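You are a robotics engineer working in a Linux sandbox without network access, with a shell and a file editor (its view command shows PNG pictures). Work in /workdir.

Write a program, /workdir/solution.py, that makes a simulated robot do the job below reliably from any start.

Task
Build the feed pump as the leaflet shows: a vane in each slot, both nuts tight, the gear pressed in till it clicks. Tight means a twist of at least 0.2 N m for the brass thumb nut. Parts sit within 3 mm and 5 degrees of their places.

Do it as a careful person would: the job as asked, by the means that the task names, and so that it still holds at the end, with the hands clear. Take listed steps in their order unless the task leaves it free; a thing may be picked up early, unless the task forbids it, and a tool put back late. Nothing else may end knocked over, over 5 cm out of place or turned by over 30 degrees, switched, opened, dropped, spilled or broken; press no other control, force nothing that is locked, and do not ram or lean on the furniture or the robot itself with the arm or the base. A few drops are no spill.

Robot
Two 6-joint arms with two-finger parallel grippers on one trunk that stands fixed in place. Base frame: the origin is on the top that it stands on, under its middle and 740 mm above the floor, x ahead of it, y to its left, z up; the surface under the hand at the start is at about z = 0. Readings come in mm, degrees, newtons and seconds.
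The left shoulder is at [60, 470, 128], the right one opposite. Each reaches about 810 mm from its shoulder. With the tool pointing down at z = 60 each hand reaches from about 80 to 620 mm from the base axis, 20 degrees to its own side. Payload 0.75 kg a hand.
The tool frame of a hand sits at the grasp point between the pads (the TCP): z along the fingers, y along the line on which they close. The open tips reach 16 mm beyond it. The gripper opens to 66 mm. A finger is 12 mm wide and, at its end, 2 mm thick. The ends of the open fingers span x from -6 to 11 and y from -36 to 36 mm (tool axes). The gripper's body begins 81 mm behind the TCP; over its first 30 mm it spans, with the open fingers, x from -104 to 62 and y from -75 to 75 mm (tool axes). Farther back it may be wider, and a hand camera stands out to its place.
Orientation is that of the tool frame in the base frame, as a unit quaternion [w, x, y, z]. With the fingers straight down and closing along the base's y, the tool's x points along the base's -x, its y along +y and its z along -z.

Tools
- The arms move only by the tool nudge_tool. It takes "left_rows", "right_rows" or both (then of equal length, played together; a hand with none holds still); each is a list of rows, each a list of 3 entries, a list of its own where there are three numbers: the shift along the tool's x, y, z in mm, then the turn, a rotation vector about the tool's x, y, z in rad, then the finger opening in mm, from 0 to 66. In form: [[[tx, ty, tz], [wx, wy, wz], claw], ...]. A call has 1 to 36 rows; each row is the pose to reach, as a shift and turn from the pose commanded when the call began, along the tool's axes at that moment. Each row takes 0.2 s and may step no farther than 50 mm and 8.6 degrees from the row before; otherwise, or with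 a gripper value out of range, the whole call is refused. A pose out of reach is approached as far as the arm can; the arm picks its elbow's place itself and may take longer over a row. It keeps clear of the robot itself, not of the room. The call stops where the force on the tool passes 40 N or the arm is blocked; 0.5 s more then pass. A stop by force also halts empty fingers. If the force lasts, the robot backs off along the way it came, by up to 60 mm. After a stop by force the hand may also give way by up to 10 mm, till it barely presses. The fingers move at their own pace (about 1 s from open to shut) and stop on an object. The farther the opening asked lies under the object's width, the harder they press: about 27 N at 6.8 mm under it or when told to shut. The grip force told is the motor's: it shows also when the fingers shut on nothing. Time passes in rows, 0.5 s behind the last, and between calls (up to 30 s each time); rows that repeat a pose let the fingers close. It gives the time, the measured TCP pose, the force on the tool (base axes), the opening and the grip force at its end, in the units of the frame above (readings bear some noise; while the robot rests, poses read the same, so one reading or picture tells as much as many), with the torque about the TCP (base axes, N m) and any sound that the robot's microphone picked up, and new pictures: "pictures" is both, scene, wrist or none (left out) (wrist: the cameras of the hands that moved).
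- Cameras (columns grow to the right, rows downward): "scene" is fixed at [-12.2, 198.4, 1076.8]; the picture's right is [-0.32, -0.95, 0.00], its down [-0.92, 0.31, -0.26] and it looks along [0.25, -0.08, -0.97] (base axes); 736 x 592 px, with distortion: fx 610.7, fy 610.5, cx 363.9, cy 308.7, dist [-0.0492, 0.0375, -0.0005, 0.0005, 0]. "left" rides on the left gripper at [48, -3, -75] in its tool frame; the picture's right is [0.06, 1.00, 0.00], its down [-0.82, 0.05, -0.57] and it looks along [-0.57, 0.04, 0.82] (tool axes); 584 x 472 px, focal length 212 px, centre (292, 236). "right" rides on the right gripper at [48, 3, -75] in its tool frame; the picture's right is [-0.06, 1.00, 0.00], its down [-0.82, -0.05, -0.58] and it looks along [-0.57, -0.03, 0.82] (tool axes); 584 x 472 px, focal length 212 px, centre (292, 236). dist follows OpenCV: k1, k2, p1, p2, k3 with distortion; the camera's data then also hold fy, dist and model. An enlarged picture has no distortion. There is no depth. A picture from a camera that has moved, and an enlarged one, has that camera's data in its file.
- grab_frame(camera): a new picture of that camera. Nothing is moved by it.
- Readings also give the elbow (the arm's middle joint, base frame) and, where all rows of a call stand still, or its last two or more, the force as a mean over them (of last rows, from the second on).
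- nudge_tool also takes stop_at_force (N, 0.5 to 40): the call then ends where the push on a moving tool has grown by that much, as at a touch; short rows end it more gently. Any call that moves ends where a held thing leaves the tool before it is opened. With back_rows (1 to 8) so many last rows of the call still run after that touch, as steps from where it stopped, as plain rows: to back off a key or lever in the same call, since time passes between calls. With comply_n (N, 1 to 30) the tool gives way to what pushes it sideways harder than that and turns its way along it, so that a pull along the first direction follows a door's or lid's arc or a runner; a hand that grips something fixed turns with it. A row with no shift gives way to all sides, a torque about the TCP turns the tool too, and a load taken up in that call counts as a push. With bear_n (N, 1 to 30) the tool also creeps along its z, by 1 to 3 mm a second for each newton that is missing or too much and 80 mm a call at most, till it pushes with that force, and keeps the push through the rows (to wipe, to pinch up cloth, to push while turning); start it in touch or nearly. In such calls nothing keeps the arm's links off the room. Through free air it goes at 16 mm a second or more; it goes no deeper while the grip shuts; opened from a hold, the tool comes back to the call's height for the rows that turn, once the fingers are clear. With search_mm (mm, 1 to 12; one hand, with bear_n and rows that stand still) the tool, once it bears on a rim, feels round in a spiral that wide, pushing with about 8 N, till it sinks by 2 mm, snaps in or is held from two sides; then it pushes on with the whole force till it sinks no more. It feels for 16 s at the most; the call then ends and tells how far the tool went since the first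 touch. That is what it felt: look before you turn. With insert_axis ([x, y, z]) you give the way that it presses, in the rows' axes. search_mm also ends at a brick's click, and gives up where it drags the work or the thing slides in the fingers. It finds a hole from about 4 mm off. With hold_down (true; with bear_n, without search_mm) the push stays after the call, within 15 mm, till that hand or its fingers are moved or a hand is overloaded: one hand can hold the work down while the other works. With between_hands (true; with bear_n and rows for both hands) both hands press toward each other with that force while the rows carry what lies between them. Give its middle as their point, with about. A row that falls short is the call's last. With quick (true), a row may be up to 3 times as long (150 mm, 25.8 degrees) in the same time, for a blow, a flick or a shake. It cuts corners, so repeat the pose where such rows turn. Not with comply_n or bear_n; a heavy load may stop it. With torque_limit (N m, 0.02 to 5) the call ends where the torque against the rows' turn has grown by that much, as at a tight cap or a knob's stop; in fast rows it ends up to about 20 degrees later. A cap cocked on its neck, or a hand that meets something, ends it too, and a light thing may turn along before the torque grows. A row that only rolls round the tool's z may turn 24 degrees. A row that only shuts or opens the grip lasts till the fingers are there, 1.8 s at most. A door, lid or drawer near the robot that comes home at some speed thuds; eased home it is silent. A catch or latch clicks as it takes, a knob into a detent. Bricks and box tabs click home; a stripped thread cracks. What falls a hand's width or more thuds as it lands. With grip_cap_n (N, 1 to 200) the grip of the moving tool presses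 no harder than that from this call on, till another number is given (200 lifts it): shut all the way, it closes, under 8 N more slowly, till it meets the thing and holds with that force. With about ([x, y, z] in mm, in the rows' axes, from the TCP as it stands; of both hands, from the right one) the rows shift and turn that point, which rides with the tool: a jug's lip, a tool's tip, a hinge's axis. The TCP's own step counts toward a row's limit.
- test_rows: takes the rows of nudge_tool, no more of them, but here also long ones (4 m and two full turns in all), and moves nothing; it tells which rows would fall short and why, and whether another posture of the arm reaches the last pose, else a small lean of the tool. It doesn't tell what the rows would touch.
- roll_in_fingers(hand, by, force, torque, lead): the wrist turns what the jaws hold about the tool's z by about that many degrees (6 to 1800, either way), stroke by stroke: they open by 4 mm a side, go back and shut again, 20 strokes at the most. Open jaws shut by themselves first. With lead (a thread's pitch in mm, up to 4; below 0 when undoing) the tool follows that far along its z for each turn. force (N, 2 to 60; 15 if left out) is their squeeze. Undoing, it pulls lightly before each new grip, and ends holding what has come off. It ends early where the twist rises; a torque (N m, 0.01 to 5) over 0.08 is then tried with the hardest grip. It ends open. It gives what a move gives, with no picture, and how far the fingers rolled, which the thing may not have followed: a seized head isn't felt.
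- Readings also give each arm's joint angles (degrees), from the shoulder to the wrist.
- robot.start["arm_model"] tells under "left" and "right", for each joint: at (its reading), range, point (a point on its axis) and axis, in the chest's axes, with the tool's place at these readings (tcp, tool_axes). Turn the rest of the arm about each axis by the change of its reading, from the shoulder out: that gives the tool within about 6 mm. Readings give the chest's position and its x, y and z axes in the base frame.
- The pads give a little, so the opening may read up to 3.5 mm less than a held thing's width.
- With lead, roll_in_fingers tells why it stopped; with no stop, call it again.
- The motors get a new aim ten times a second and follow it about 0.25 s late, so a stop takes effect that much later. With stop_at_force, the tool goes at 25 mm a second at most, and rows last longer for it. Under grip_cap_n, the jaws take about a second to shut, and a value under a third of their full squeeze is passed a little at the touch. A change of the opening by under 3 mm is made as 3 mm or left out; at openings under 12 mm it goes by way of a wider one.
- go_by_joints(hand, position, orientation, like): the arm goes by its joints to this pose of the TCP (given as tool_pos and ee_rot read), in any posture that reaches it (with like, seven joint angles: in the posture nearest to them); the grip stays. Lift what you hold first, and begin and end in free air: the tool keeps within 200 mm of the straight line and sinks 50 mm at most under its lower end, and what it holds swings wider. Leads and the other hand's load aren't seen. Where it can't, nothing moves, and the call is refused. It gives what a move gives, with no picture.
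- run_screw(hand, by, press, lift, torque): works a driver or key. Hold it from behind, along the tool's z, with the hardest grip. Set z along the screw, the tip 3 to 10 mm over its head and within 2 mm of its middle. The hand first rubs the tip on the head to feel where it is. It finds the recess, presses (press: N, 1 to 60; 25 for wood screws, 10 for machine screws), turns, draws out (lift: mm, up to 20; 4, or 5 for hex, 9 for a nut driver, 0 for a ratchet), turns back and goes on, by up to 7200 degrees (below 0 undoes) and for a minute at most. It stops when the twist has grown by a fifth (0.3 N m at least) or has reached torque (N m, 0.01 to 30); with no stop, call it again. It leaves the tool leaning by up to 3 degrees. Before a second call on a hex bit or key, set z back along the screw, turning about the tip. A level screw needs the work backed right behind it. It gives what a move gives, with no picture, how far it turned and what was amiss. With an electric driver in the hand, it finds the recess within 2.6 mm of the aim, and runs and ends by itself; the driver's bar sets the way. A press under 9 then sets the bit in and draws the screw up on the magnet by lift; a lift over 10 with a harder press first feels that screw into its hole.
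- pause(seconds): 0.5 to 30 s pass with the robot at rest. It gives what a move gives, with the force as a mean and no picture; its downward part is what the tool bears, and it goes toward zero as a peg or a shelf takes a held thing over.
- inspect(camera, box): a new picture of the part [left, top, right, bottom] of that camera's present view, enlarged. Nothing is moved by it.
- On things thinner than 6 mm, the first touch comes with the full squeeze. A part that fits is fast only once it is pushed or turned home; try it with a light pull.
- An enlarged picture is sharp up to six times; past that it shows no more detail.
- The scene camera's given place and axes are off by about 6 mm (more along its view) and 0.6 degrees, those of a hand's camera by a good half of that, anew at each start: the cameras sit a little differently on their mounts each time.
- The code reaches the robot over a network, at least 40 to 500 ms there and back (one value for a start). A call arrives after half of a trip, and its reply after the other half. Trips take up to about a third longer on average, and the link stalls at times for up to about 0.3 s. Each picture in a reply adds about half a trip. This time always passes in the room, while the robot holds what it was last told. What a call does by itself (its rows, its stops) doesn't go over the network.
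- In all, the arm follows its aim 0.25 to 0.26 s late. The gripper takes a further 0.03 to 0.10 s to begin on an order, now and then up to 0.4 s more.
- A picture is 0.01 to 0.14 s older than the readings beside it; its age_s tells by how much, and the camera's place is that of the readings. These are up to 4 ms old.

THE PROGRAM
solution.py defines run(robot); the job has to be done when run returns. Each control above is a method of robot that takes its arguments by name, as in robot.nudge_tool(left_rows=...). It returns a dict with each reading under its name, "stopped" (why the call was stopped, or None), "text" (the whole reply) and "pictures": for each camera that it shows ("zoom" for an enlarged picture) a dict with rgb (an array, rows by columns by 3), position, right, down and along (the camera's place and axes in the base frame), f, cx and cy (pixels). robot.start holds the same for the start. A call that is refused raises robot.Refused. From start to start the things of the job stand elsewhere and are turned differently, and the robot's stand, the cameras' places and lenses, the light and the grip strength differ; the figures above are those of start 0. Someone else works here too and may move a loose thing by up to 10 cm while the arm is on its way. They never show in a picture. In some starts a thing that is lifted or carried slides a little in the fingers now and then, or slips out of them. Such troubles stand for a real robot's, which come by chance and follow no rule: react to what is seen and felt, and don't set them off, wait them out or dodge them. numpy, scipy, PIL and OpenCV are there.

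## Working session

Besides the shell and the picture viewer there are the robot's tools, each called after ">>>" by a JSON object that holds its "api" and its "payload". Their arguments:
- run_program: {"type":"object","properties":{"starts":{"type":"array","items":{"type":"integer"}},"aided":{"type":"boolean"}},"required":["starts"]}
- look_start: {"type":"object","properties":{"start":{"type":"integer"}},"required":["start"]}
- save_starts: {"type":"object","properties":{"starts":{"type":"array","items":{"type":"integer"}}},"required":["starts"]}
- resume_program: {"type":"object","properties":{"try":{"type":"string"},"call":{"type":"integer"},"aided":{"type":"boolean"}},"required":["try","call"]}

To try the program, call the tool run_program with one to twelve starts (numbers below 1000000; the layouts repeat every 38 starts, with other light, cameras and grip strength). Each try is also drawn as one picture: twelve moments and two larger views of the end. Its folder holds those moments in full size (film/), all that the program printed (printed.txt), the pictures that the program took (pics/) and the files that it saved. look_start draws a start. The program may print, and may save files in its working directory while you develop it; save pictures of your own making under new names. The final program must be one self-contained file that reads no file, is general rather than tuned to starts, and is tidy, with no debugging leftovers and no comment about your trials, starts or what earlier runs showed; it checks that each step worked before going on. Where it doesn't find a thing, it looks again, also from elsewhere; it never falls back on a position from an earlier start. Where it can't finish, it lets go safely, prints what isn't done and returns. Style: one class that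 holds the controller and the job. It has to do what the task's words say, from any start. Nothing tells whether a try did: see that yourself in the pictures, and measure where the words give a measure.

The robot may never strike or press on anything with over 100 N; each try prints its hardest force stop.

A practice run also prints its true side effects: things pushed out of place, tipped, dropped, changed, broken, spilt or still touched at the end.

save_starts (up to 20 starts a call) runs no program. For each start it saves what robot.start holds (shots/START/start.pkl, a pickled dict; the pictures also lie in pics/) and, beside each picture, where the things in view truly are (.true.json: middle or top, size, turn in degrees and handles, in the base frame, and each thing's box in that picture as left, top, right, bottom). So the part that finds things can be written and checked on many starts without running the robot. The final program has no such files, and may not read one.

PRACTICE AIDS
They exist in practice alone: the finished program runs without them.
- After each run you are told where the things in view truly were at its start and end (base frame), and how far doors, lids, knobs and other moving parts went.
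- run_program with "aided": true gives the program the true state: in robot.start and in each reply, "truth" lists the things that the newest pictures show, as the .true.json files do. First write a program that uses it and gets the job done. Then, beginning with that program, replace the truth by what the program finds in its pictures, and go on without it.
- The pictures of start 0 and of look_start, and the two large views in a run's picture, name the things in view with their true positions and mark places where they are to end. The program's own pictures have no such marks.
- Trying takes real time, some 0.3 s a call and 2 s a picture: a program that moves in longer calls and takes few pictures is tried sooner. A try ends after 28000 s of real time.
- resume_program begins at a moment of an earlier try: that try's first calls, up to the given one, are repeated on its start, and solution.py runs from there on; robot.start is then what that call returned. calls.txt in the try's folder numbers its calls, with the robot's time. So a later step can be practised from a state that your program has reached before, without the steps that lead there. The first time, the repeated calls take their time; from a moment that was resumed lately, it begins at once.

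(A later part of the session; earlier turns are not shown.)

```bash
cd /workdir && cat src/e_plan.py && cat dev/dbg.py && cat dev/exp_res.py dev/exp_full.py dev/exp_drop.py
```

```text
    # ------------------------------------------------------------ planning a move

    def pose_cost(self, arm, T, opening, thing, rise, care=.3):
        """What speaks against a pose of the hand from which it must also be able to rise.

        A stretched arm trembles, which counts as much as the move needs `care`. So do a nearly straight wrist
        and failures in a like pose.
        """
        key = (arm.hand, round(opening), rise, care, *T[:3, 3].round(), *T[:3, :3].round(2).ravel())
        if key not in self.costs:
            (around, distance), (mast_around, mast_distance) = self.bearing(arm, T[:3, 3]), self.bearing(arm, (0, 0))
            joints = self.solve(arm, T) if distance < 720 else None
            if joints is None or self.solve(arm, backed_off(T, rise), joints) is None:
                self.costs[key] = np.inf
            else:
                lean, stretch = np.arccos(np.clip(-T[2, 2], -1, 1)) / DEG, max(0, 60 - joints[2] / DEG)
                past_mast = min(distance - mast_distance, 130 - mast_distance * abs(around - mast_around))
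                failures = sum((np.abs(difference(T, failed)) < LIKE_POSE).all() for failed in arm.failures)
                self.costs[key] = (self.crowding(T, hand_points(opening), thing) + lean / 12 + joints[5] ** 2 / 5
                                   + care * stretch + max(0, 27 - abs(joints[4]) / DEG) / 2 + max(0, past_mast)
                                   + 5 * failures ** 2)
        return self.costs[key]

    @staticmethod
    def grasp_poses(kind, T, for_seat):
        """Poses of the hand on a part that lies at pose T, each with its lean.

        The hand tilts along with a part that is nearly upright, and the lean counts from there.
        """
        handling, tilt = HANDLING[kind], np.arccos(np.clip(T[2, 2], -1, 1))
        if tilt < UPRIGHT or kind not in MIDDLES:
            frame, tips = T @ upright(z=handling.tips), pose((handling.shift, 0, 0) - TIP)
            headings = QUARTERS if kind == 'vane' and not for_seat else handling.grips
            leans = (0, -10, 10, -20, 20, -35, 35)[:5 if for_seat else None]
        else:
            frame, tips = pose(carry(T, (0, 0, MIDDLES[kind]))), pose((0, 0, 4) - TIP)
            sides = QUARTERS if abs(T[2, 2]) < .2 else BOTH_WAYS
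            headings = ALL_ROUND if tilt > 165 * DEG else np.arctan2(T[1, 2], T[0, 2]) + sides
            leans = (-41, -38, -28, -14, 0, 14, 28, 38, 46, 49)
        corners = carry(T, SHAPES[kind].corners)
        floor = (-.5 if np.ptp(corners[:, 2]) < 7 else 1.5) + max(0, corners[:, 2].min()) * (handling.tips > 0)
        for yaw in headings:
            for lean in np.array(leans) * DEG:
                tool = frame @ tool_down((0, 0, 0), yaw, lean) @ tips
                across = carry(inverse(tool), corners)[:, 1]
                tool = tool @ pose((0, (across.min() + across.max()) / 2, 0))
                yield raised(tool, max(0, floor - carry(tool, TIP_CORNERS)[:, 2].min())), lean

    def picks(self, thing, T, for_seat=False):
        """The ways to pick up a part that lies at pose T, the best first; fewer will do to seat it."""
        picks = []
        for tool, lean in self.grasp_poses(thing.kind, T, for_seat):
            grip = inverse(tool) @ T
            width = np.ptp(carry(grip, SHAPES[thing.kind].corners)[:, 1])
            slant = lean - upright_lean(grip)
            for arm in self.arms:
                cost, opening = min((self.pose_cost(arm, tool, opening, thing, 25) + extra, opening) for opening, extra
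                                    in ((min(width + 16, OPEN), 0), (min(width + 8, OPEN), 1.5)))
                if cost < np.inf:
                    cost += 1.5 * max(0, cost - 10)
                    picks.append(Record(cost=cost, arm=arm, grip=grip, width=width, opening=opening, lean=lean,
                                        slant=wrapped(slant, np.pi if thing.kind == 'vane' else 2 * np.pi)))
        return sorted(picks, key=lambda pick: pick.cost)

    @staticmethod
    def release_height(kind, grip):
        """How far above its seat a part is let go, so that the fingertips stay off what is there."""
        handling, tips = HANDLING[kind], carry(inverse(grip), TIP_CORNERS)[:, 2].min()
        return max(handling.landing, handling.floor + .8 - handling.seat - tips)

    def seat_cost(self, thing, pick, seat):
        handling, low = HANDLING[thing.kind], self.release_height(thing.kind, pick.grip)
        T = raised(seat, low) @ inverse(pick.grip)
        cost = self.pose_cost(pick.arm, T, pick.width + handling.release, thing, round(handling.entry + 12 - low), 1.3)
        return cost + .3 * max(0, pick.lean / DEG) * (thing.kind == 'vane')

    def nut_grasp(self, nut, yaw):
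        """The hand round a nut on its stud, low enough to follow it all the way down."""
        point = carry(self.place_of(self.block), (*self.state[nut.slot[:2]], HANDLING['nut'].seat + 4.5))
        return tool_down(point, yaw) @ pose((0, 0, -TIP[2]))

    def turning_cost(self, arm, nut, yaw):
        return max(self.pose_cost(arm, self.nut_grasp(nut, yaw - turn), 36, nut, 25, .5)
                   for turn in np.linspace(0, STROKE, 13))

    def direct_plan(self, thing, T, seats):
        """The best way to take an upright part from pose T straight to one of its seats, or None."""
        plans = [Record(cost=pick.cost + self.seat_cost(thing, pick, self.place_of(anchor) @ seat), pick=pick,
                        anchor=anchor, seat=seat, spot=None)
                 for pick in self.picks(thing, T, True) for anchor, seat in seats]
        return min((plan for plan in plans if plan.cost < np.inf), key=lambda plan: plan.cost, default=None)

    def free_spots(self, thing, arm, wanted):
        """Places within the arm's reach to set a part down, with up to `wanted` mm of room round them."""
        grid, block = MAP[::4, ::4].reshape(-1, 3), self.place_of(self.block)[:3, 3]
        room = np.min([self.gaps(grid + (0, 0, z), thing) for z in (4, 33)], axis=(0, 1))
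        reach = {other.hand: np.linalg.norm(grid[:, :2] - other.points[0, :2], axis=1) for other in self.arms}
        nearest = min(self.bearing(other, block)[1] for other in self.arms)
        builder = np.min([reach[other.hand] for other in self.arms
                          if self.bearing(other, block)[1] <= max(nearest, 500)], axis=0)
        apart = np.linalg.norm(grid - block, axis=1)
        merit = np.minimum(room, wanted) - .03 * apart - .3 * np.maximum(130 - apart, 0)
        merit -= .4 * sum(np.maximum(np.abs(distance - 380) - 130, 0) for distance in (reach[arm.hand], builder))
        usable = (room > SHAPES[thing.kind].size + 8) & (grid[:, 0] > 20) & (self.block.found | (apart > 230))
        spots = []
        while usable.any() and len(spots) < 8:
            spots.append(grid[np.where(usable, merit, -np.inf).argmax()])
            usable &= np.linalg.norm(grid - spots[-1], axis=1) > 35
        return spots

    def set_downs(self, thing, pick, turn, spot):
        """Costs and poses for setting a part down at a spot after tilting the hand by `turn`, the best first."""
        options = []
        for yaw in ALL_ROUND:
            T = tool_down((0, 0, 0), yaw, pick.lean + turn) @ pick.grip
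            points = carry(T, SHAPES[thing.kind].corners)
            T = pose(spot - np.r_[points.mean(0)[:2], points[:, 2].min()]) @ T
            options.append((self.pose_cost(pick.arm, T @ inverse(pick.grip), pick.width + 10, thing, 25), T))
        return sorted((option for option in options if option[0] < np.inf), key=lambda option: option[0])

    @staticmethod
    def rightings(pick):
        """The tilts of the hand that stand the part up or, if it is upside down, lay it on its side.

        There are none for a part that is held by its ends.
        """
        turns = [-pick.slant] if abs(pick.slant) < 100 * DEG else [np.pi / 2, -np.pi / 2]
        return [turn for turn in turns if -44.5 * DEG < pick.lean + turn < 52.5 * DEG and abs(pick.grip[1, 2]) < .5]

    def cost_from(self, thing, T, seats):
        """What it will cost to go on with a part that lies at pose T."""
        if abs(T[2, 2]) > .96 and (T[2, 2] > 0 or thing.kind == 'vane'):
            plan = self.direct_plan(thing, upright(*T[:2, 3], 0, heading(T)), seats)
            return 25 if plan is None else plan.cost
        return 25 + min([pick.cost for pick in self.picks(thing, T) if self.rightings(pick)] + [50])

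    def detour_plan(self, thing, seats):
        """The best way to move a part to where, and how, it can be taken further, or None."""
        T, plans = self.place_of(thing), []
        picks, toppled = self.picks(thing, T), T[2, 2] < np.cos(UPRIGHT)
        for arm in self.arms:
            own = [pick for pick in picks if pick.arm is arm]
            moves = [(pick, turn) for pick in own for turn in self.rightings(pick)][:4] if toppled else []
            moves += [(pick, 0) for pick in own[:4 if thing.form.size < 50 else 10]]
            for spot in self.free_spots(thing, arm, 110 if toppled else thing.form.size + 45) if moves else ():
                options = [(pick.cost + cost + 15 * (toppled and not turn), pick, place) for pick, turn in moves
                           for cost, place in self.set_downs(thing, pick, turn, spot)[:3]]
                options.sort(key=lambda option: option[0])
                for cost, pick, place in options[:3 if thing.form.period else 1]:
                    if cost + 3 < min([plan.cost for plan in plans] + [np.inf]) - 4:
                        plans.append(Record(cost=cost + self.cost_from(thing, place, seats), pick=pick, spot=place))
        return min(plans, key=lambda plan: plan.cost, default=None)

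    def plan(self, things, seats):
        """The best next move for any of these like parts: to a seat if possible, else to a better place."""
        self.costs = {}
        plans = [(self.direct_plan(thing, self.place_of(thing), seats), thing)
                 for thing in things if thing.form.edges is SHAPES[thing.kind].edges
                 and thing.form.rest[2, 2] > np.cos(UPRIGHT)]
        options = [(plan.cost, plan, thing) for plan, thing in plans if plan]
        if min([option[0] for option in options] + [np.inf]) > 13:
            plans = [(self.detour_plan(thing, seats), thing) for thing in things]
            options += [(plan.cost + 6 + 8 * thing.moves, plan, thing) for plan, thing in plans if plan]
        if not options:
            for thing in things:
                self.forget(thing)
            raise Trouble(f'there is no way to take the {things[0].kind}')
        return min(options, key=lambda option: option[0])[1:]
import sys,os,pickle,time,numpy as np,cv2,traceback
sys.path.insert(0,'/workdir')
import pump
from pump import *
np.set_printoptions(suppress=True,linewidth=220,precision=2)
KIND={'feed pump block':'block','bronze wear plate':'plate','pump liner':'liner','pump cover':'cover','pump rotor':'rotor','pump vane':'vane','brass thumb nut':'nut','drive gear':'gear'}
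LOG=[None]; NFIT=[0]; FITS=[]; T0=time.time()
def log(*a):
    if LOG[0] is None: LOG[0]=open('log.txt','w')
    print(*a,file=LOG[0]); LOG[0].flush()
def d6(v): return np.r_[v[:3],v[3:]/DEG]
def fname(kind,form): return kind+('' if form is SHAPES[kind] else '@' if form.askew else '~%d'%[f is form for f in FALLEN[kind]].index(True))
def allforms(): return [f for k in SHAPES for f in [SHAPES[k]]+FALLEN.get(k,[])]
_fit=pump.best_fit
def fit_hook(view,form,starts,spread,*a,**k):
    f=_fit(view,form,starts,spread,*a,**k); FITS.append((view,form,starts,f)); return f
pump.best_fit=fit_hook
def draw(view,fits,tag,form=None):
    im=view.rgb.copy(); c=cv2.morphologyEx(view.free,cv2.MORPH_GRADIENT,np.ones((2,2),np.uint8))>0; im[c]=(0,128,255)
    for f in fits:
        if f.seen:
            P=carry(f.pose,visible_edges(form or f.form,f.pose,view.camera[:3,3])[:,:3]); P=P[in_sight(view,P)]
            for p in project(view,P)[0]: cv2.circle(im,(int(p[0]*16),int(p[1]*16)),14,(0,255,0),-1,cv2.LINE_AA,4)
    NFIT[0]+=1; cv2.imwrite(f'f{NFIT[0]:03d}_{tag}.jpg',im[...,::-1],[1,85]); return f'#{NFIT[0]}'
def flush_fits(tag):
    if not FITS: return ''
    view,form,start,f=max(FITS,key=lambda x:x[3].score*x[3].seen**.5); sc='/'.join(f'{x[3].score:.2f}' for x in FITS); FITS.clear()
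    return f'{draw(view,[f],tag,form)} score {sc} seen {f.seen:.2f}'
class Link:
    def __init__(s,robot): s._r=robot; s.n=0; s.start=robot.start; s.Refused=robot.Refused; s.truth=robot.start.get('truth')
    def __getattr__(s,k):
        f=getattr(s._r,k)
        def g(**kw):
            s.n+=1; r=f(**kw)
            if r.get('truth'): s.truth=r['truth']
            if r.get('stopped'): log('   STOP',s.n,k,r['stopped'])
            for l in r.get('text','').split('\n'):
                if 'heard' in l: log('   HEARD',s.n,k,l)
            return r
        return g
class Debug(PumpBuilder):
    def __init__(s,robot):
        super().__init__(Link(robot))
    def say(s,*a): log(f'[{s.robot.n} t{s.reply["t"]:.0f} r{time.time()-T0:.0f}]',*a)
    def calibrate_camera(s,arm):
        ok=super().calibrate_camera(arm); s.say('mount',arm.hand,ok,d6(difference(CAMERA_MOUNTS[arm.hand],arm.mount))); return ok
    def absorb(s,arm,thing,fit):
        s.inn=d6(difference(s.place_of(thing),fit.pose)); return super().absorb(arm,thing,fit)
    def twist(s,arm,opening,angle):
        r=super().twist(arm,opening,angle)
        if angle>=0: s.say('   twist',opening,round(angle/DEG),r,'w',s.width(arm),'g',s.reply[arm.hand+'_grasp_force'])
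        return r
    def dip(s,arm,entry):
        r=super().dip(arm,entry); T=s.tool(arm); d=carry(T,arm.grip[:3,3])-carry(entry,arm.grip[:3,3]); u=np.array([T[0,0],T[1,0]]); u/=np.linalg.norm(u)
        s.say('DIP',arm.held.kind,bool(r),np.array([d[:2]@u,d[0]*u[1]-d[1]*u[0],d[2]]),'r',round(s.bearing(arm,T[:3,3])[1]),arm.hand[0],'out',round(float(np.cos(s.bearing(arm,T[:3,3])[0]-heading(T))),2)); return r
    def measure(s,arm,thing,*a,**k):
        FITS.clear(); s.inn=None; ok=super().measure(arm,thing,*a,**k); x=s.state[thing.slot]
        s.say('sight',arm.hand[0],fname(thing.kind,thing.form),bool(ok),flush_fits(thing.kind),'inn',s.inn,'at',np.r_[x[:3],x[3]/DEG].round(1)); return ok
    def sight_held(s,arm,*a,**k):
        FITS.clear(); g=arm.grip; fs=[]; fit0=pump.fit_shape
        def hook(view,form,start,*a,**k):
            f=fit0(view,form,start,*a,**k); fs.append((view,f)); return f
        pump.fit_shape=hook
        try: super().sight_held(arm,*a,**k)
        finally: pump.fit_shape=fit0
        view,f=min(fs,key=lambda x:np.abs(x[1].pose-s.tool(arm)@arm.grip).max())
        s.say('held',arm.held.kind,arm.grip is not g,draw(view,[f],'held',arm.held.form),'score','/'.join(f'{x[1].score:.2f}' for x in fs),'ref' if a else '','change',d6(difference(g,arm.grip)),'w',s.width(arm))
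    def settle(s,arm,target,point=TIP,*a,**k):
        n=s.robot.n; e0=d6(s.miss(arm,target,point)[0]); ok=super().settle(arm,target,point,*a,**k)
        s.say('settle',ok,s.robot.n-n,e0[:3],'->',d6(s.miss(arm,target,point)[0])); return ok
    def find_parts(s,arm,view,forms,known):
        r=super().find_parts(arm,view,forms,known); FITS.clear()
        if forms: s.say('finds',arm.hand[0],draw(view,r,'scan'),[f'{fname(f.kind,f.form)} {f.score:.2f} a{f.around:.2f}' for f in r])
        return r
    def identify(s,arm,find,*a):
        FITS.clear(); seen=s.tool(arm)@arm.mount@find.local; spread=s.unknown_spread(arm); r=super().identify(arm,find,*a); fs=[x[3] for x in FITS]; b=max(fs,key=likelihood)
        if s.robot.truth is not None: s.keep('id',FITS[0][0],seen=seen,spread=spread,kind=find.kind,form=[f is find.form for f in allforms()].index(True),fallen_too=a[0],result=r and fname(r.kind,r.form))
        s.say('  ident',find.kind,'->',r and fname(r.kind,r.form),draw(FITS[0][0],[b],'id'),[f'{fname(f.kind,f.form)} {f.score:.2f}/{f.weakest:.2f}' for f in sorted(fs,key=likelihood)[::-1][:3]],f'seen {b.seen:.2f}',b.pose[:3,3].round()); FITS.clear(); return r
    def keep(s,tag,v,**k):
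        pickle.dump(dict(png=cv2.imencode('.png',v.rgb)[1],f=v.f,centre=v.centre,camera=v.camera,free=np.packbits(v.free),truth=s.robot.truth,**k),open(f'{tag}_{s.robot.n:04d}.pkl','wb'))
    def scan_askew(s,arm,thing,*xy):
        t0=time.time(); FITS.clear(); n=s.robot.n; super().scan_askew(arm,thing,*xy); fs=sorted([x[3] for x in FITS if hasattr(x[3],'kind')],key=likelihood)[::-1]
        s.keep('askew',FITS[-1][0],kind=thing.kind,last=np.r_[xy,0],solids=[(t.kind,[f is t.form for f in allforms()+[t.form]].index(True),s.place_of(t)) for t in s.standing() if t is not thing])
        s.say('ASKEW',thing.kind,thing.found,draw(FITS[-1][0],fs[:2],'askew'),[f'{fname(f.kind,f.form)} {f.score:.2f}/{f.weakest:.2f}/{f.seen:.2f} {f.pose[:3,3].round()} {np.arccos(f.pose[2,2])/DEG:.0f}' for f in fs[:3]],f'{time.time()-t0:.0f}s'); FITS.clear()
    def enter(s,arm,fit):
        n=len(s.missing()); s.inn=None; r=super().enter(arm,fit); s.say('  enter',fit.kind,r,'new' if len(s.missing())<n else 'old',s.inn); return r
    def chart(s):
        super().chart(); im=np.full(MAP.shape,255,np.uint8); im[s.room.clutter<0]=150; im[s.room.tall<0]=(200,80,80)
        for t in s.standing(): im[gap_to(t.form,s.place_of(t),MAP+(0,0,s.place_of(t)[2,3]+t.form.top-2))<1]=(0,0,200)
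        cv2.imwrite('map.png',np.rot90(im[::-1],1)[:, :][::1])
    def plan(s,things,seats):
        t0=time.time(); p,t=super().plan(things,seats); k=p.pick
        s.say('PLAN',fname(t.kind,t.form),k.arm.hand,f'cost {p.cost:.1f} pick {k.cost:.1f} lean {k.lean/DEG:.0f} open {k.opening:.0f}','from',s.place_of(t)[:3,3].round(),'direct' if p.spot is None else ('spot',p.spot[:3,3].round(),p.spot[2,2].round(2)),f'{time.time()-t0:.1f}s'); return p,t
    def play(s,arm,aims,**k):
        rec=dict(n=s.robot.n,hand=arm.hand,q0=arm.joints.copy(),aim0=arm.aim.copy(),aims=np.array(aims),held=arm.held and arm.held.kind,goal=getattr(s,'goal',None),free=getattr(s,'free',None),drift=arm.drift.copy(),t0=s.reply['t']); s.goal=None
        try: return super().play(arm,aims,**k)
        finally:
            rec.update(q1=arm.joints.copy(),f=s.reply[arm.hand+'_ft_force'],tq=s.reply[arm.hand+'_wrist_torque'],stop=s.reply['stopped'],t1=s.reply['t'],pos=s.reply[arm.hand+'_tool_pos'])
            with open('plays.pkl','ab') as f: pickle.dump(rec,f)
    def drive(s,arm,stations,*a,**k):
        s.goal=np.array(stations[-1]); s.free=k.get('free',True); return super().drive(arm,stations,*a,**k)
    def lower(s,arm,target,force,within,swing=None):
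        n=s.robot.n; g=s.lag(arm,target); r=super().lower(arm,target,force,within,swing)
        s.say('   lower',bool(r),s.robot.n-n,f'{g:.1f} ->',d6(s.miss(arm,target,TIP)[0])[:3].round(1),s.reply[arm.hand+'_ft_force'],'swing' if swing is not None else ''); return r
    def set_fingers(s,arm,opening,**k):
        r=super().set_fingers(arm,opening,**k)
        if opening==0: s.say('closed',s.width(arm))
        return r
    def is_seated(s,arm,thing,*a):
        r=super().is_seated(arm,thing,*a); s.say('seated',thing.kind,r); return r
    def attempt(s,step,*d):
        if step.__name__=='ready': s.count=getattr(s,'count',0)+1; s.checkpoint(f'{s.count:02d}')
        elif step.__name__!='travel': s.say('STEP',step.__name__,*[x for x in d if isinstance(x,str)])
        if time.time()-T0>getattr(s,'limit',3000) and step.__name__=='ready': raise LookupError('the practice time is over')
        def wrapped_step(*d):
            try: return step(*d)
            except Exception as e: s.say('TROUBLE',repr(e)); raise
        return super().attempt(wrapped_step,*d)
    def survey(s):
        super().survey(); n=layout_of(s); s.say('RESULT layout',n,s.compare(n))
    def checkpoint(s,name):
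        d={k:v for k,v in s.__dict__.items() if k!='robot'}; d['reply']={k:v for k,v in s.reply.items() if k!='pictures'}
        idx=[[f is t.form for f in allforms()+[t.form]].index(True) for t in s.things]
        pickle.dump((s.robot.n,NFIT[0],idx,d),open(f'cp_{name}.pkl','wb')); s.say('CHECKPOINT',name)
    def restore(s,path):
        s.robot.n,NFIT[0],idx,d=pickle.load(open(path,'rb')); s.__dict__.update(d)
        for t,i in zip(s.things,idx): t.form=(allforms()+[t.form])[i]
        for a in s.arms: a.__dict__.setdefault('failures',[])
    @classmethod
    def resumed(c,robot,path):
        s=c.__new__(c); s.robot=Link(robot); s.restore(path); return s
    def get(s,kind,i=0): return [t for t in s.things if t.kind==kind][i]
    def snap(s,arm,tag,points=None):
        v=s.photograph(arm,points); cv2.imwrite(f's_{tag}.jpg',v.rgb[...,::-1],[1,90])
    def true_things(s,*kinds):
        s.robot.grab_frame(camera='scene')
        for t in s.robot.truth or []:
            if KIND.get(t['name']) in kinds: s.say('   TRUE',KIND[t['name']],t['centre'],t['yaw'],'tilt',t['tilt'],t['foot_top_z'])
    def compare(s,layout):
        import json,glob
        truth={}
        for f in glob.glob(f'/workdir/shots/{layout}/pics/*.true.json'):
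            for t in json.load(open(f))['things']:
                if t['name'] in KIND: truth[t['name'],tuple(t['centre'])]=t
        out=[]; errs=[]
        for t in truth.values():
            c=[(np.linalg.norm(s.state[x.slot[:2]]-t['centre'][:2]),i) for i,x in enumerate(s.things) if x.kind==KIND[t['name']] and x.found]
            d,i=min(c) if c else (999,0)
            if d>25: out.append(f"MISS {KIND[t['name']]} {t['centre']} {d:.0f}"); continue
            x=s.things[i]; errs.append(d); dy=wrapped(s.state[x.slot[3]]-t['yaw']*DEG,x.form.period) if x.form.period else 0
            if (abs(dy)>8*DEG and t['tilt']<10) or (x.form is not SHAPES[x.kind])!=(t['tilt']>10): out.append(f"POSE {x.kind} {t['centre']} {dy/DEG:.0f} tilt {t['tilt']}")
        return f'err {np.mean(errs):.1f} {np.max(errs):.1f} '+'; '.join(out)
def layout_of(b):
    import json,glob
    best=[]
    for n in range(38):
        tr=[t for f in glob.glob(f'/workdir/shots/{n}/pics/*.true.json') for t in json.load(open(f))['things'] if t['name'] in KIND]
        best.append((sum(min([np.linalg.norm(b.state[x.slot[:2]]-t['centre'][:2]) for t in tr if KIND[t['name']]==x.kind]+[80]) for x in b.standing()),n))
    return min(best)[1]
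import sys; sys.path.insert(0,'/workdir/dev')
from dbg import *
import glob
LIMIT=1300
def find(robot):
    for f in sorted(glob.glob('/workdir/runs/04[3-9]_*/cp_*.pkl')+glob.glob('/workdir/runs/0[5-9]*/cp_*.pkl')):
        d=pickle.load(open(f,'rb'))[3]
        if abs(d['reply']['t']-robot.start['t'])<3 and all(np.abs(np.subtract(d['reply'][k],robot.start[k])).max()<1.5 for k in('left_tool_pos','right_tool_pos')): return f
def run(robot):
    f=find(robot); print(f)
    b=Debug.resumed(robot,f); b.limit=time.time()-T0+LIMIT
    for t in b.things: t.form.__dict__.setdefault('round',t.kind in('nut','gear'))
    for a in b.arms: a.in_step=False
    try: b.work(); print('built')
    except LookupError as e: print('gave up',e)
    except Exception: log(traceback.format_exc()); raise
    b.attempt(b.finish); b.say('END')
import sys; sys.path.insert(0,'/workdir/dev')
from dbg import *
def run(robot):
    b=Debug(robot)
    try: b.build()
    except Exception: log(traceback.format_exc()); raise
    b.say('END')
import sys; sys.path.insert(0,'/workdir/dev')
from dbg import *
class Dropper(Debug):
    """Practice only: lets carried parts fall, to exercise the recovery."""
    limit=2700
    def __init__(s,robot):
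        super().__init__(robot)
        s.rng=np.random.default_rng(int(abs(robot.start['left_tool_pos'][0]*1000+robot.start['pictures']['left']['f']*1e4)))
        s.drops={}; s.drop_in=s.drop_at=None
    def pick(s,thing,pick):
        s.drop_in=s.drop_at=None
        super().pick(thing,pick)
        if s.drops.get(thing.kind,0)<(2 if thing.kind=='nut' else 1) and s.rng.random()<{'vane':.2,'nut':.6,'gear':.8,'rotor':.5}.get(thing.kind,.25):
            if s.rng.random()<.5: s.drop_in=int(s.rng.integers(4,13))
            else: s.drop_at=s.rng.uniform(10,90)
    def play(s,arm,aims,**k):
        if arm.held is not None and s.drop_at is not None:
            near=[np.linalg.norm((s.true_chain(arm,a)[0]@arm.grip)[:2,3]-s.place_of(s.block)[:2,3])<s.drop_at for a in aims]
            if any(near): s.drop_in,s.drop_at=near.index(True)+1,None
        if arm.held is not None and s.drop_in is not None:
            if s.drop_in<len(aims):
                n,s.drop_in=s.drop_in,None; s.drops[arm.held.kind]=s.drops.get(arm.held.kind,0)+1
                if n: super().play(arm,aims[:n],**k)
                s.say('DROP',arm.held.kind,(s.tool(arm)@arm.grip)[:3,3].round(),carry(inverse(s.place_of(s.block)),(s.tool(arm)@arm.grip)[:3,3]).round())
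                w=s.width(arm)
                s.robot.nudge_tool(**{arm.hand+'_rows':[[[0,0,0],[0,0,0],min(66,w+5)]]*2})
                return super().play(arm,[arm.aim]*5,**k)
            s.drop_in-=len(aims)
        return super().play(arm,aims,**k)
def run(robot):
    b=Dropper(robot)
    try: b.build()
    except Exception: log(traceback.format_exc()); raise
    b.say('END')
```

View /tmp/m.png

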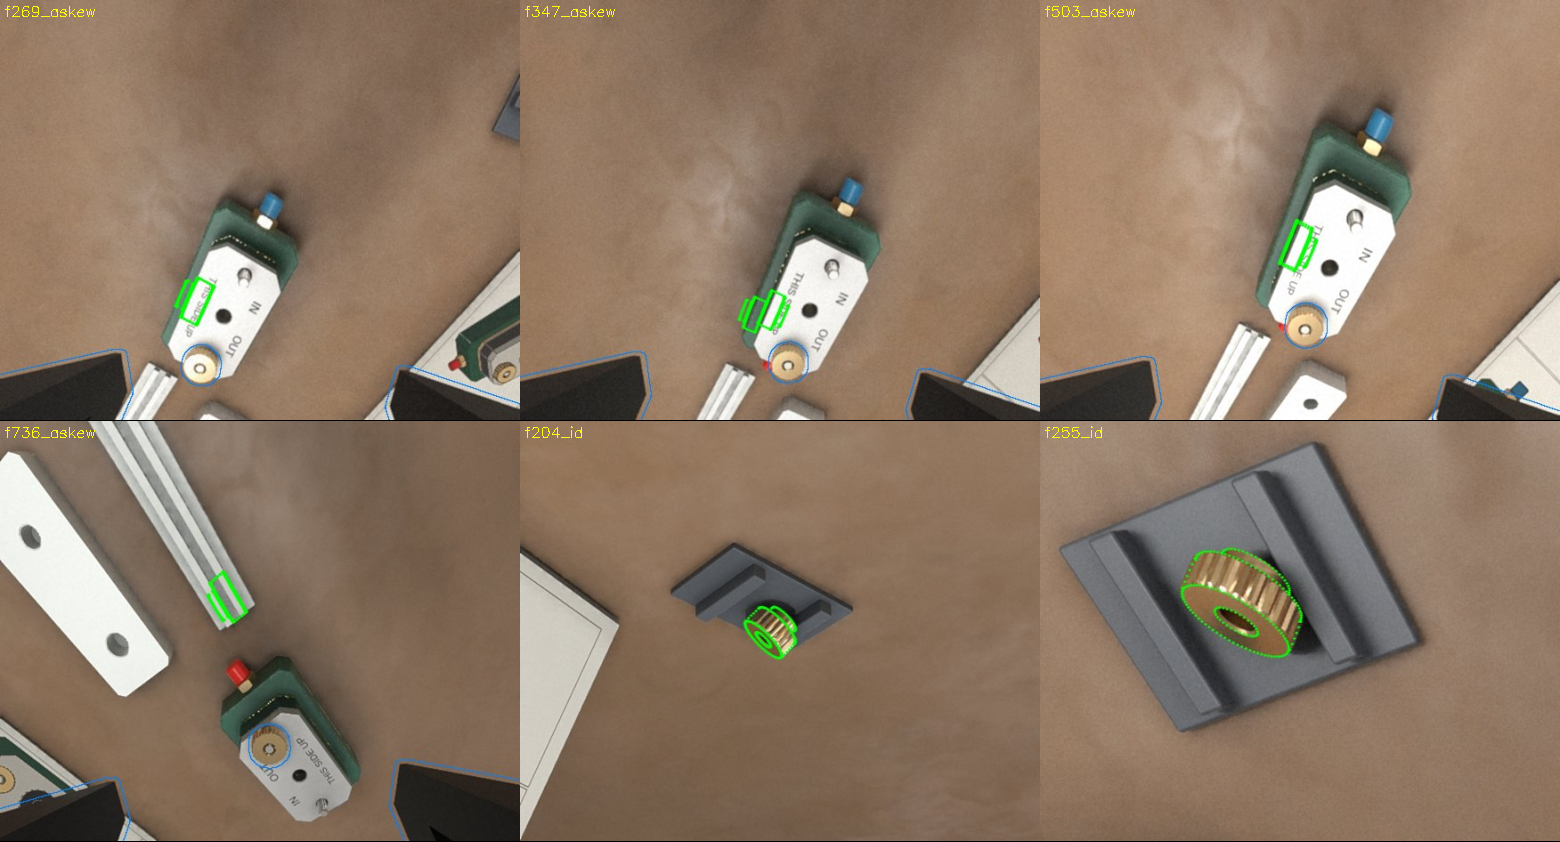

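```bash
cd /workdir && grep -h "ASKEW .* True" runs/04[2-9]*/log.txt runs/05*/log.txt | awk '{print}' | cut -c1-200 | head -90; ls runs/05*
```

```text
[156 t258 r126] ASKEW plate True #96 ['plate 0.71/0.65/1.00 [287. 291.  22.] 23', 'plate 0.71/0.65/1.00 [287. 291.  22.] 23', 'plate 0.40/0.37/1.00 [287. 295.  36.] 8'] 3s
[651 t1310 r808] ASKEW nut True #265 ['nut~1 0.77/0.68/1.00 [318. -11.  81.] 69', 'nut~1 0.76/0.67/1.00 [318. -11.  81.] 69', 'nut~0 0.76/0.66/1.00 [318. -11.  80.] 69'] 13s
[282 t571 r529] ASKEW rotor True #176 ['rotor 0.71/0.66/1.00 [362. -48.  27.] 1', 'rotor 0.71/0.66/1.00 [363. -48.  27.] 1', 'rotor 0.71/0.66/1.00 [362. -48.  27.] 1'] 14s
[558 t1090 r1041] ASKEW nut True #311 ['nut~2 0.65/0.54/1.00 [346. 162.  88.] 179', 'nut~2 0.65/0.53/1.00 [345. 162.  89.] 179', 'nut~1 0.70/0.18/0.91 [377. 223.  66.] 94'] 9s
[771 t1574 r1634] ASKEW nut True #401 ['nut~2 0.70/0.65/1.00 [345. 162.  88.] 180', 'nut~2 0.70/0.65/1.00 [344. 163.  97.] 179', 'nut 0.65/0.61/1.00 [363. 199.  72.] 2'] 9s
[879 t1810 r1868] ASKEW nut True #471 ['nut~2 0.71/0.68/1.00 [346. 162.  87.] 179', 'nut~2 0.71/0.68/1.00 [346. 162.  88.] 180', 'nut~0 0.75/0.68/1.00 [364. 198.  81.] 10'] 9s
[994 t2056 r2132] ASKEW nut True #544 ['nut~2 0.72/0.66/1.00 [319. 163.  98.] 179', 'nut~2 0.72/0.65/1.00 [319. 162.  92.] 179', 'nut~0 0.76/0.74/1.00 [365. 199.  79.] 17'] 9s
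[1089 t2276 r2325] ASKEW nut True #610 ['nut~2 0.72/0.68/1.00 [319. 161.  87.] 179', 'nut~2 0.72/0.67/1.00 [319. 161.  88.] 179', 'nut 0.65/0.61/1.00 [318. 160.  75.] 9'] 8s
[189 t330 r285] ASKEW liner True #94 ['liner 0.64/0.61/1.00 [267. 113.  36.] 8', 'liner 0.64/0.61/1.00 [267. 113.  36.] 8', 'liner 0.64/0.61/1.00 [267. 113.  36.] 8'] 5s
[339 t582 r578] ASKEW rotor True #181 ['rotor 0.74/0.70/0.99 [260. 150.  16.] 9', 'rotor 0.74/0.70/0.99 [260. 151.  16.] 9', 'rotor 0.74/0.70/1.00 [262. 151.  18.] 11'] 14s
[456 t794 r840] ASKEW rotor True #258 ['rotor 0.73/0.63/1.00 [262. 150.  18.] 11', 'rotor 0.72/0.63/1.00 [261. 150.  16.] 8', 'rotor 0.72/0.64/1.00 [262. 152.  19.] 11'] 12s
[788 t1315 r1424] ASKEW rotor True #522 ['rotor 0.77/0.72/0.96 [258. 151.  16.] 5', 'rotor 0.76/0.72/0.98 [259. 152.  15.] 6', 'rotor 0.76/0.71/0.97 [257. 150.  16.] 3'] 9s
[899 t1513 r1622] ASKEW rotor True #595 ['rotor 0.69/0.60/1.00 [262. 152.  19.] 10', 'rotor~2 0.64/0.54/1.00 [255. 151.  76.] 177', 'rotor 0.68/0.60/1.00 [259. 149.  17.] 6'] 9s
[1020 t1756 r1865] ASKEW rotor True #673 ['rotor 0.71/0.69/0.94 [255. 147.  19.] 1', 'rotor 0.71/0.68/0.94 [255. 147.  19.] 1', 'rotor 0.71/0.68/0.93 [254. 145.  21.] 1'] 9s
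[1150 t2010 r2160] ASKEW rotor True #756 ['rotor 0.70/0.66/0.94 [255. 146.  20.] 1', 'rotor 0.70/0.66/0.94 [255. 146.  20.] 1', 'rotor 0.70/0.66/0.94 [254. 146.  20.] 1'] 8s
[1367 t2418 r2446] ASKEW vane True #835 ['vane 0.74/0.72/0.84 [269. 153.  56.] 3', 'vane 0.68/0.85/1.00 [251. 164.  96.] 3', 'vane 0.65/0.76/1.00 [251. 164.  91.] 2'] 9s
[1443 t2567 r2528] ASKEW vane True #872 ['vane 0.62/0.77/1.00 [249. 167.  73.] 1', 'vane 0.61/0.79/1.00 [250. 166.  65.] 1', 'vane 0.61/0.74/1.00 [250. 166.  76.] 3'] 8s
[1515 t2710 r2605] ASKEW vane True #906 ['vane 0.66/0.77/1.00 [248. 168.  88.] 6', 'vane 0.70/0.77/0.77 [251. 164.  49.] 3', 'vane 0.65/0.81/1.00 [248. 169.  92.] 7'] 8s
[1578 t2836 r2676] ASKEW vane True #940 ['vane 0.65/0.80/1.00 [249. 169.  89.] 9', 'vane 0.60/0.76/1.00 [252. 166.  53.] 7', 'vane~1 0.58/0.63/1.00 [251.  80.  53.] 51'] 8s
[1651 t2980 r2756] ASKEW vane True #975 ['vane 0.62/0.70/1.00 [249. 168.  85.] 7', 'vane 0.62/0.78/1.00 [252. 166.  58.] 6', 'vane 0.55/0.59/1.00 [252. 164.  61.] 9'] 8s
[657 t1180 r1380] ASKEW nut True #260 ['nut 0.78/0.74/1.00 [302.  -1.  82.] 4', 'nut~1 0.73/0.38/1.00 [265.  52. 121.] 87', 'nut~1 0.73/0.36/1.00 [265.  52. 121.] 87'] 8s
[793 t1461 r1628] ASKEW nut True #348 ['nut~0 0.77/0.74/1.00 [304. -12.  83.] 33', 'nut~0 0.76/0.74/1.00 [304. -11.  83.] 33', 'nut~0 0.75/0.74/1.00 [304. -12.  82.] 33'] 12s
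[907 t1718 r1840] ASKEW nut True #425 ['nut~1 0.78/0.42/1.00 [291. -97.  51.] 99', 'nut~0 0.75/0.72/1.00 [302. -13.  86.] 33', 'nut~0 0.75/0.74/1.00 [302. -15.  88.] 32'] 12s
[1025 t1956 r2114] ASKEW nut True #503 ['nut~0 0.78/0.77/1.00 [303. -12.  85.] 28', 'nut~1 0.75/0.28/1.00 [280. -97.  50.] 86', 'nut 0.74/0.67/1.00 [302. -17.  81.] 4'] 9s
[1144 t2178 r2347] ASKEW nut True #579 ['nut~1 0.79/0.20/1.00 [361.  34. -35.] 88', 'nut~1 0.78/0.15/1.00 [361.  34. -37.] 88', 'nut 0.74/0.70/1.00 [323.  27.  81.] 3'] 8s
[1283 t2435 r2537] ASKEW block True #693 ['block 0.64/0.58/1.00 [313.  55.  -1.] 0', 'block 0.36/0.32/1.00 [321.  56.  -4.] 2', 'block 0.32/0.20/1.00 [297.  57.  46.] 4'] 2s
[1398 t2671 r2704] ASKEW nut True #774 ['nut~0 0.73/0.71/1.00 [319.  25.  87.] 30', 'nut 0.70/0.65/1.00 [319.  27.  81.] 1', 'nut 0.69/0.64/1.00 [321.  23.  74.] 2'] 9s
[297 t552 r529] ASKEW rotor True #167 ['rotor~0 0.64/0.61/1.00 [230. 154.  46.] 31', 'rotor~0 0.64/0.60/1.00 [230. 154.  42.] 31', 'rotor 0.62/0.55/1.00 [229. 154.  41.] 31'] 13s
[570 t1039 r994] ASKEW cover True #271 ['cover 0.79/0.73/0.66 [229. 164.  45.] 2', 'cover 0.64/0.57/1.00 [117. 165.  15.] 21', 'cover 0.51/0.41/1.00 [224. 166.  81.] 5'] 3s
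[725 t1325 r1242] ASKEW nut True #356 ['nut~0 0.77/0.76/1.00 [260. 139.  86.] 13', 'nut~0 0.76/0.75/1.00 [263. 137.  67.] 11', 'nut 0.67/0.65/1.00 [259. 140.  78.] 5'] 10s
[154 t354 r274] ASKEW plate True #99 ['plate 0.74/0.68/1.00 [233.  44.  34.] 1', 'plate 0.74/0.68/1.00 [233.  44.  34.] 1', 'plate 0.74/0.68/1.00 [233.  44.  34.] 1'] 3s
[345 t772 r662] ASKEW rotor True #207 ['rotor 0.72/0.69/1.00 [238.  21.  58.] 2', 'rotor 0.72/0.69/1.00 [238.  21.  57.] 2', 'rotor 0.72/0.69/1.00 [238.  21.  57.] 2'] 13s
[667 t1192 r876] ASKEW nut True #269 ['nut~1 0.73/0.39/1.00 [265.  49. 117.] 87', 'nut~1 0.70/0.44/1.00 [265.  49. 118.] 90', 'nut~1 0.69/0.32/1.00 [265.  45. 124.] 87'] 8s
[777 t1419 r1054] ASKEW nut True #347 ['nut~1 0.72/0.52/1.00 [284.  21.  74.] 97', 'nut~1 0.62/0.19/0.92 [260.  -2.  46.] 84', 'nut~2 0.50/0.41/1.00 [273. -33.  94.] 149'] 9s
[897 t1674 r1247] ASKEW nut True #422 ['nut~1 0.69/0.39/1.00 [283.  21.  81.] 97', 'nut~1 0.67/0.33/1.00 [283.  20.  79.] 97', 'nut~0 0.56/0.44/1.00 [271. -63.  50.] 49'] 9s
[1020 t1934 r1447] ASKEW nut True #503 ['nut~1 0.77/0.45/1.00 [281.  39.  83.] 97', 'nut~1 0.76/0.37/1.00 [281.  38.  83.] 97', 'nut~1 0.72/0.28/1.00 [282.  28.  80.] 97'] 9s
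[1251 t2443 r1845] ASKEW nut True #659 ['nut~1 0.74/0.26/1.00 [291. -48.  71.] 88', 'nut~1 0.74/0.34/1.00 [291. -46.  68.] 88', 'nut~1 0.73/0.36/1.00 [291. -43.  73.] 88'] 10s
[1357 t2656 r2013] ASKEW nut True #736 ['nut~1 0.81/0.33/1.00 [291. -97.  51.] 98', 'nut~1 0.81/0.36/1.00 [291. -96.  48.] 98', 'nut~1 0.78/0.17/1.00 [291. -99.  51.] 98'] 9s
runs/050_start155:
calls.txt
cp_06.pkl
cp_07.pkl
cp_08.pkl
cp_09.pkl
cp_10.pkl
cp_11.pkl
cp_12.pkl
f111_liner.jpg
f112_block.jpg
f113_rotor.jpg
f114_vane.jpg
f115_vane.jpg
f116_held.jpg
f117_liner.jpg
f118_block.jpg
f119_held.jpg
f120_rotor.jpg
f121_rotor.jpg
f122_liner.jpg
f123_block.jpg
f124_vane.jpg
f125_vane.jpg
f126_held.jpg
f127_liner.jpg
f128_block.jpg
f129_held.jpg
f130_rotor.jpg
f131_rotor.jpg
f132_held.jpg
f133_rotor.jpg
f134_rotor.jpg
f135_liner.jpg
f136_block.jpg
f137_vane.jpg
f138_vane.jpg
f139_held.jpg
f140_held.jpg
f141_scan.jpg
f142_id.jpg
f143_vane.jpg
f144_vane.jpg
f145_held.jpg
f146_liner.jpg
f147_block.jpg
f148_held.jpg
f149_rotor.jpg
f150_rotor.jpg
f151_liner.jpg
f152_block.jpg
f153_vane.jpg
f154_vane.jpg
f155_held.jpg
f156_held.jpg
film
film.png
log.txt
pics
plays.pkl
printed.txt
solution.py

runs/051_start164:
askew_0667.pkl
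askew_0777.pkl
askew_0897.pkl
askew_1020.pkl
askew_1143.pkl
askew_1147.pkl
askew_1251.pkl
askew_1357.pkl
calls.txt
cp_15.pkl
cp_16.pkl
cp_17.pkl
cp_18.pkl
cp_19.pkl
cp_20.pkl
cp_21.pkl
f195_cover.jpg
f196_block.jpg
f197_nut.jpg
f198_block.jpg
f199_scan.jpg
f200_id.jpg
f201_id.jpg
f202_block.jpg
f203_scan.jpg
f204_id.jpg
f205_block.jpg
f206_scan.jpg
f207_id.jpg
f208_block.jpg
f209_scan.jpg
f210_id.jpg
f211_scan.jpg
f212_id.jpg
f213_id.jpg
f214_id.jpg
f215_block.jpg
f216_scan.jpg
f217_id.jpg
f218_id.jpg
f219_id.jpg
f220_scan.jpg
f221_id.jpg
f222_scan.jpg
f223_id.jpg
f224_id.jpg
f225_scan.jpg
f226_id.jpg
f227_id.jpg
f228_id.jpg
f229_id.jpg
f230_id.jpg
f231_scan.jpg
f232_scan.jpg
f233_id.jpg
f234_scan.jpg
f235_id.jpg
f236_id.jpg
f237_scan.jpg
f238_id.jpg
f239_id.jpg
f240_id.jpg
f241_id.jpg
f242_id.jpg
f243_scan.jpg
f244_scan.jpg
f245_id.jpg
f246_id.jpg
f247_id.jpg
f248_scan.jpg
f249_id.jpg
f250_scan.jpg
f251_id.jpg
f252_id.jpg
f253_id.jpg
f254_scan.jpg
f255_id.jpg
f256_scan.jpg
f257_id.jpg
f258_id.jpg
f259_scan.jpg
f260_id.jpg
f261_scan.jpg
f262_scan.jpg
f263_id.jpg
f264_id.jpg
f265_id.jpg
f266_scan.jpg
f267_cover.jpg
f268_block.jpg
f269_askew.jpg
f270_nut.jpg
f271_nut.jpg
f272_cover.jpg
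f273_block.jpg
f274_nut.jpg
f275_block.jpg
f276_scan.jpg
f277_id.jpg
f278_id.jpg
f279_id.jpg
f280_block.jpg
f281_scan.jpg
f282_id.jpg
f283_id.jpg
f284_id.jpg
f285_block.jpg
f286_scan.jpg
f287_id.jpg
f288_id.jpg
f289_block.jpg
f290_scan.jpg
f291_id.jpg
f292_id.jpg
f293_id.jpg
f294_block.jpg
f295_scan.jpg
f296_id.jpg
f297_block.jpg
f298_scan.jpg
f299_id.jpg
f300_scan.jpg
f301_id.jpg
f302_id.jpg
f303_scan.jpg
f304_id.jpg
f305_scan.jpg
f306_id.jpg
f307_id.jpg
f308_id.jpg
f309_id.jpg
f310_id.jpg
f311_scan.jpg
f312_id.jpg
f313_id.jpg
f314_scan.jpg
f315_scan.jpg
f316_id.jpg
f317_id.jpg
f318_scan.jpg
f319_scan.jpg
f320_id.jpg
f321_scan.jpg
f322_id.jpg
f323_id.jpg
f324_scan.jpg
f325_id.jpg
f326_id.jpg
f327_id.jpg
f328_scan.jpg
f329_scan.jpg
f330_id.jpg
f331_id.jpg
f332_scan.jpg
f333_id.jpg
f334_id.jpg
f335_id.jpg
f336_id.jpg
f337_scan.jpg
f338_id.jpg
f339_id.jpg
f340_scan.jpg
f341_id.jpg
f342_id.jpg
f343_scan.jpg
f344_scan.jpg
f345_cover.jpg
f346_block.jpg
f347_askew.jpg
f348_nut.jpg
f349_nut.jpg
f350_cover.jpg
f351_block.jpg
f352_nut.jpg
f353_block.jpg
f354_scan.jpg
f355_id.jpg
f356_id.jpg
f357_id.jpg
f358_id.jpg
f359_block.jpg
f360_scan.jpg
f361_id.jpg
f362_id.jpg
f363_block.jpg
f364_scan.jpg
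f365_id.jpg
f366_block.jpg
f367_scan.jpg
f368_id.jpg
f369_id.jpg
f370_block.jpg
f371_scan.jpg
f372_id.jpg
f373_id.jpg
f374_scan.jpg
f375_id.jpg
f376_id.jpg
f377_scan.jpg
f378_id.jpg
f379_id.jpg
f380_id.jpg
f381_scan.jpg
f382_id.jpg
f383_scan.jpg
f384_id.jpg
f385_id.jpg
f386_id.jpg
f387_id.jpg
f388_scan.jpg
f389_id.jpg
f390_id.jpg
f391_scan.jpg
f392_id.jpg
f393_id.jpg
f394_id.jpg
f395_scan.jpg
f396_scan.jpg
f397_scan.jpg
f398_id.jpg
f399_id.jpg
f400_scan.jpg
f401_id.jpg
f402_id.jpg
f403_scan.jpg
f404_id.jpg
f405_id.jpg
f406_id.jpg
f407_scan.jpg
f408_scan.jpg
f409_scan.jpg
f410_id.jpg
f411_id.jpg
f412_id.jpg
f413_id.jpg
f414_scan.jpg
f415_id.jpg
f416_scan.jpg
f417_id.jpg
f418_scan.jpg
f419_scan.jpg
f420_cover.jpg
f421_block.jpg
f422_askew.jpg
f423_nut.jpg
f424_nut.jpg
f425_nut.jpg
f426_cover.jpg
f427_block.jpg
f428_nut.jpg
f429_block.jpg
f430_scan.jpg
f431_id.jpg
f432_id.jpg
f433_id.jpg
f434_id.jpg
f435_id.jpg
f436_block.jpg
f437_scan.jpg
f438_id.jpg
f439_id.jpg
f440_block.jpg
f441_scan.jpg
f442_id.jpg
f443_id.jpg
f444_block.jpg
f445_scan.jpg
f446_id.jpg
f447_id.jpg
f448_block.jpg
f449_scan.jpg
f450_id.jpg
f451_id.jpg
f452_block.jpg
f453_scan.jpg
f454_id.jpg
f455_id.jpg
f456_scan.jpg
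f457_id.jpg
f458_id.jpg
f459_id.jpg
f460_scan.jpg
f461_id.jpg
f462_id.jpg
f463_id.jpg
f464_scan.jpg
f465_id.jpg
f466_scan.jpg
f467_id.jpg
f468_id.jpg
f469_scan.jpg
f470_id.jpg
f471_id.jpg
f472_id.jpg
f473_scan.jpg
f474_scan.jpg
f475_id.jpg
f476_scan.jpg
f477_id.jpg
f478_id.jpg
f479_id.jpg
f480_scan.jpg
f481_id.jpg
f482_scan.jpg
f483_id.jpg
f484_id.jpg
f485_scan.jpg
f486_id.jpg
f487_scan.jpg
f488_scan.jpg
f489_id.jpg
f490_id.jpg
f491_id.jpg
f492_id.jpg
f493_scan.jpg
f494_scan.jpg
f495_id.jpg
f496_id.jpg
f497_id.jpg
f498_scan.jpg
f499_id.jpg
f500_scan.jpg
f501_cover.jpg
f502_block.jpg
f503_askew.jpg
f504_nut.jpg
f505_nut.jpg
f506_cover.jpg
f507_block.jpg
f508_nut.jpg
f509_block.jpg
f510_scan.jpg
f511_id.jpg
f512_id.jpg
f513_id.jpg
f514_block.jpg
f515_scan.jpg
f516_id.jpg
f517_id.jpg
f518_id.jpg
f519_block.jpg
f520_scan.jpg
f521_id.jpg
f522_id.jpg
f523_block.jpg
f524_scan.jpg
f525_id.jpg
f526_id.jpg
f527_block.jpg
f528_scan.jpg
f529_id.jpg
f530_scan.jpg
f531_scan.jpg
f532_id.jpg
f533_id.jpg
f534_id.jpg
f535_scan.jpg
f536_id.jpg
f537_id.jpg
f538_id.jpg
f539_id.jpg
f540_id.jpg
f541_id.jpg
f542_scan.jpg
f543_id.jpg
f544_scan.jpg
f545_id.jpg
f546_id.jpg
f547_id.jpg
f548_id.jpg
f549_scan.jpg
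f550_id.jpg
f551_id.jpg
f552_id.jpg
f553_scan.jpg
f554_scan.jpg
f555_scan.jpg
f556_id.jpg
f557_id.jpg
f558_id.jpg
f559_scan.jpg
f560_id.jpg
f561_scan.jpg
f562_id.jpg
f563_scan.jpg
f564_scan.jpg
f565_id.jpg
f566_scan.jpg
f567_id.jpg
f568_id.jpg
f569_id.jpg
f570_id.jpg
f571_id.jpg
f572_scan.jpg
f573_id.jpg
f574_scan.jpg
f575_id.jpg
f576_id.jpg
f577_id.jpg
f578_scan.jpg
f579_scan.jpg
f580_cover.jpg
f581_block.jpg
f582_askew.jpg
f583_cover.jpg
f584_block.jpg
f585_askew.jpg
f586_block.jpg
f587_scan.jpg
f588_id.jpg
f589_id.jpg
f590_id.jpg
f591_id.jpg
f592_id.jpg
f593_block.jpg
f594_scan.jpg
f595_block.jpg
f596_scan.jpg
f597_id.jpg
f598_id.jpg
f599_id.jpg
f600_id.jpg
f601_id.jpg
f602_id.jpg
f603_block.jpg
f604_scan.jpg
f605_id.jpg
f606_id.jpg
f607_scan.jpg
f608_id.jpg
f609_block.jpg
f610_scan.jpg
f611_id.jpg
f612_id.jpg
f613_id.jpg
f614_id.jpg
f615_id.jpg
f616_id.jpg
f617_id.jpg
f618_scan.jpg
f619_id.jpg
f620_id.jpg
f621_id.jpg
f622_scan.jpg
f623_id.jpg
f624_id.jpg
f625_id.jpg
f626_id.jpg
f627_id.jpg
f628_scan.jpg
f629_id.jpg
f630_id.jpg
f631_id.jpg
f632_scan.jpg
f633_id.jpg
f634_id.jpg
f635_id.jpg
f636_id.jpg
f637_scan.jpg
f638_id.jpg
f639_scan.jpg
f640_id.jpg
f641_scan.jpg
f642_id.jpg
f643_scan.jpg
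f644_scan.jpg
f645_id.jpg
f646_scan.jpg
f647_id.jpg
f648_scan.jpg
f649_id.jpg
f650_id.jpg
f651_scan.jpg
f652_id.jpg
f653_scan.jpg
f654_scan.jpg
f655_scan.jpg
f656_scan.jpg
f657_cover.jpg
f658_block.jpg
f659_askew.jpg
f660_nut.jpg
f661_nut.jpg
f662_block.jpg
f663_scan.jpg
f664_id.jpg
f665_id.jpg
f666_block.jpg
f667_scan.jpg
f668_id.jpg
f669_id.jpg
f670_id.jpg
f671_id.jpg
f672_id.jpg
f673_id.jpg
f674_scan.jpg
f675_id.jpg
f676_id.jpg
f677_id.jpg
f678_id.jpg
f679_id.jpg
f680_id.jpg
f681_id.jpg
f682_block.jpg
f683_scan.jpg
f684_block.jpg
f685_scan.jpg
f686_id.jpg
f687_id.jpg
f688_scan.jpg
f689_id.jpg
f690_id.jpg
f691_id.jpg
f692_scan.jpg
f693_scan.jpg
f694_id.jpg
f695_id.jpg
f696_id.jpg
f697_block.jpg
f698_scan.jpg
f699_id.jpg
f700_id.jpg
f701_id.jpg
f702_block.jpg
f703_scan.jpg
f704_scan.jpg
f705_scan.jpg
f706_id.jpg
f707_id.jpg
f708_scan.jpg
f709_id.jpg
f710_id.jpg
f711_id.jpg
f712_scan.jpg
f713_id.jpg
f714_scan.jpg
f715_id.jpg
f716_id.jpg
f717_id.jpg
f718_id.jpg
f719_scan.jpg
f720_id.jpg
f721_scan.jpg
f722_scan.jpg
f723_scan.jpg
f724_id.jpg
f725_scan.jpg
f726_id.jpg
f727_scan.jpg
f728_id.jpg
f729_id.jpg
f730_id.jpg
f731_scan.jpg
f732_id.jpg
f733_scan.jpg
f734_cover.jpg
f735_block.jpg
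f736_askew.jpg
f737_nut.jpg
f738_nut.jpg
film
film.png
log.txt
pics
plays.pkl
printed.txt
solution.py
```

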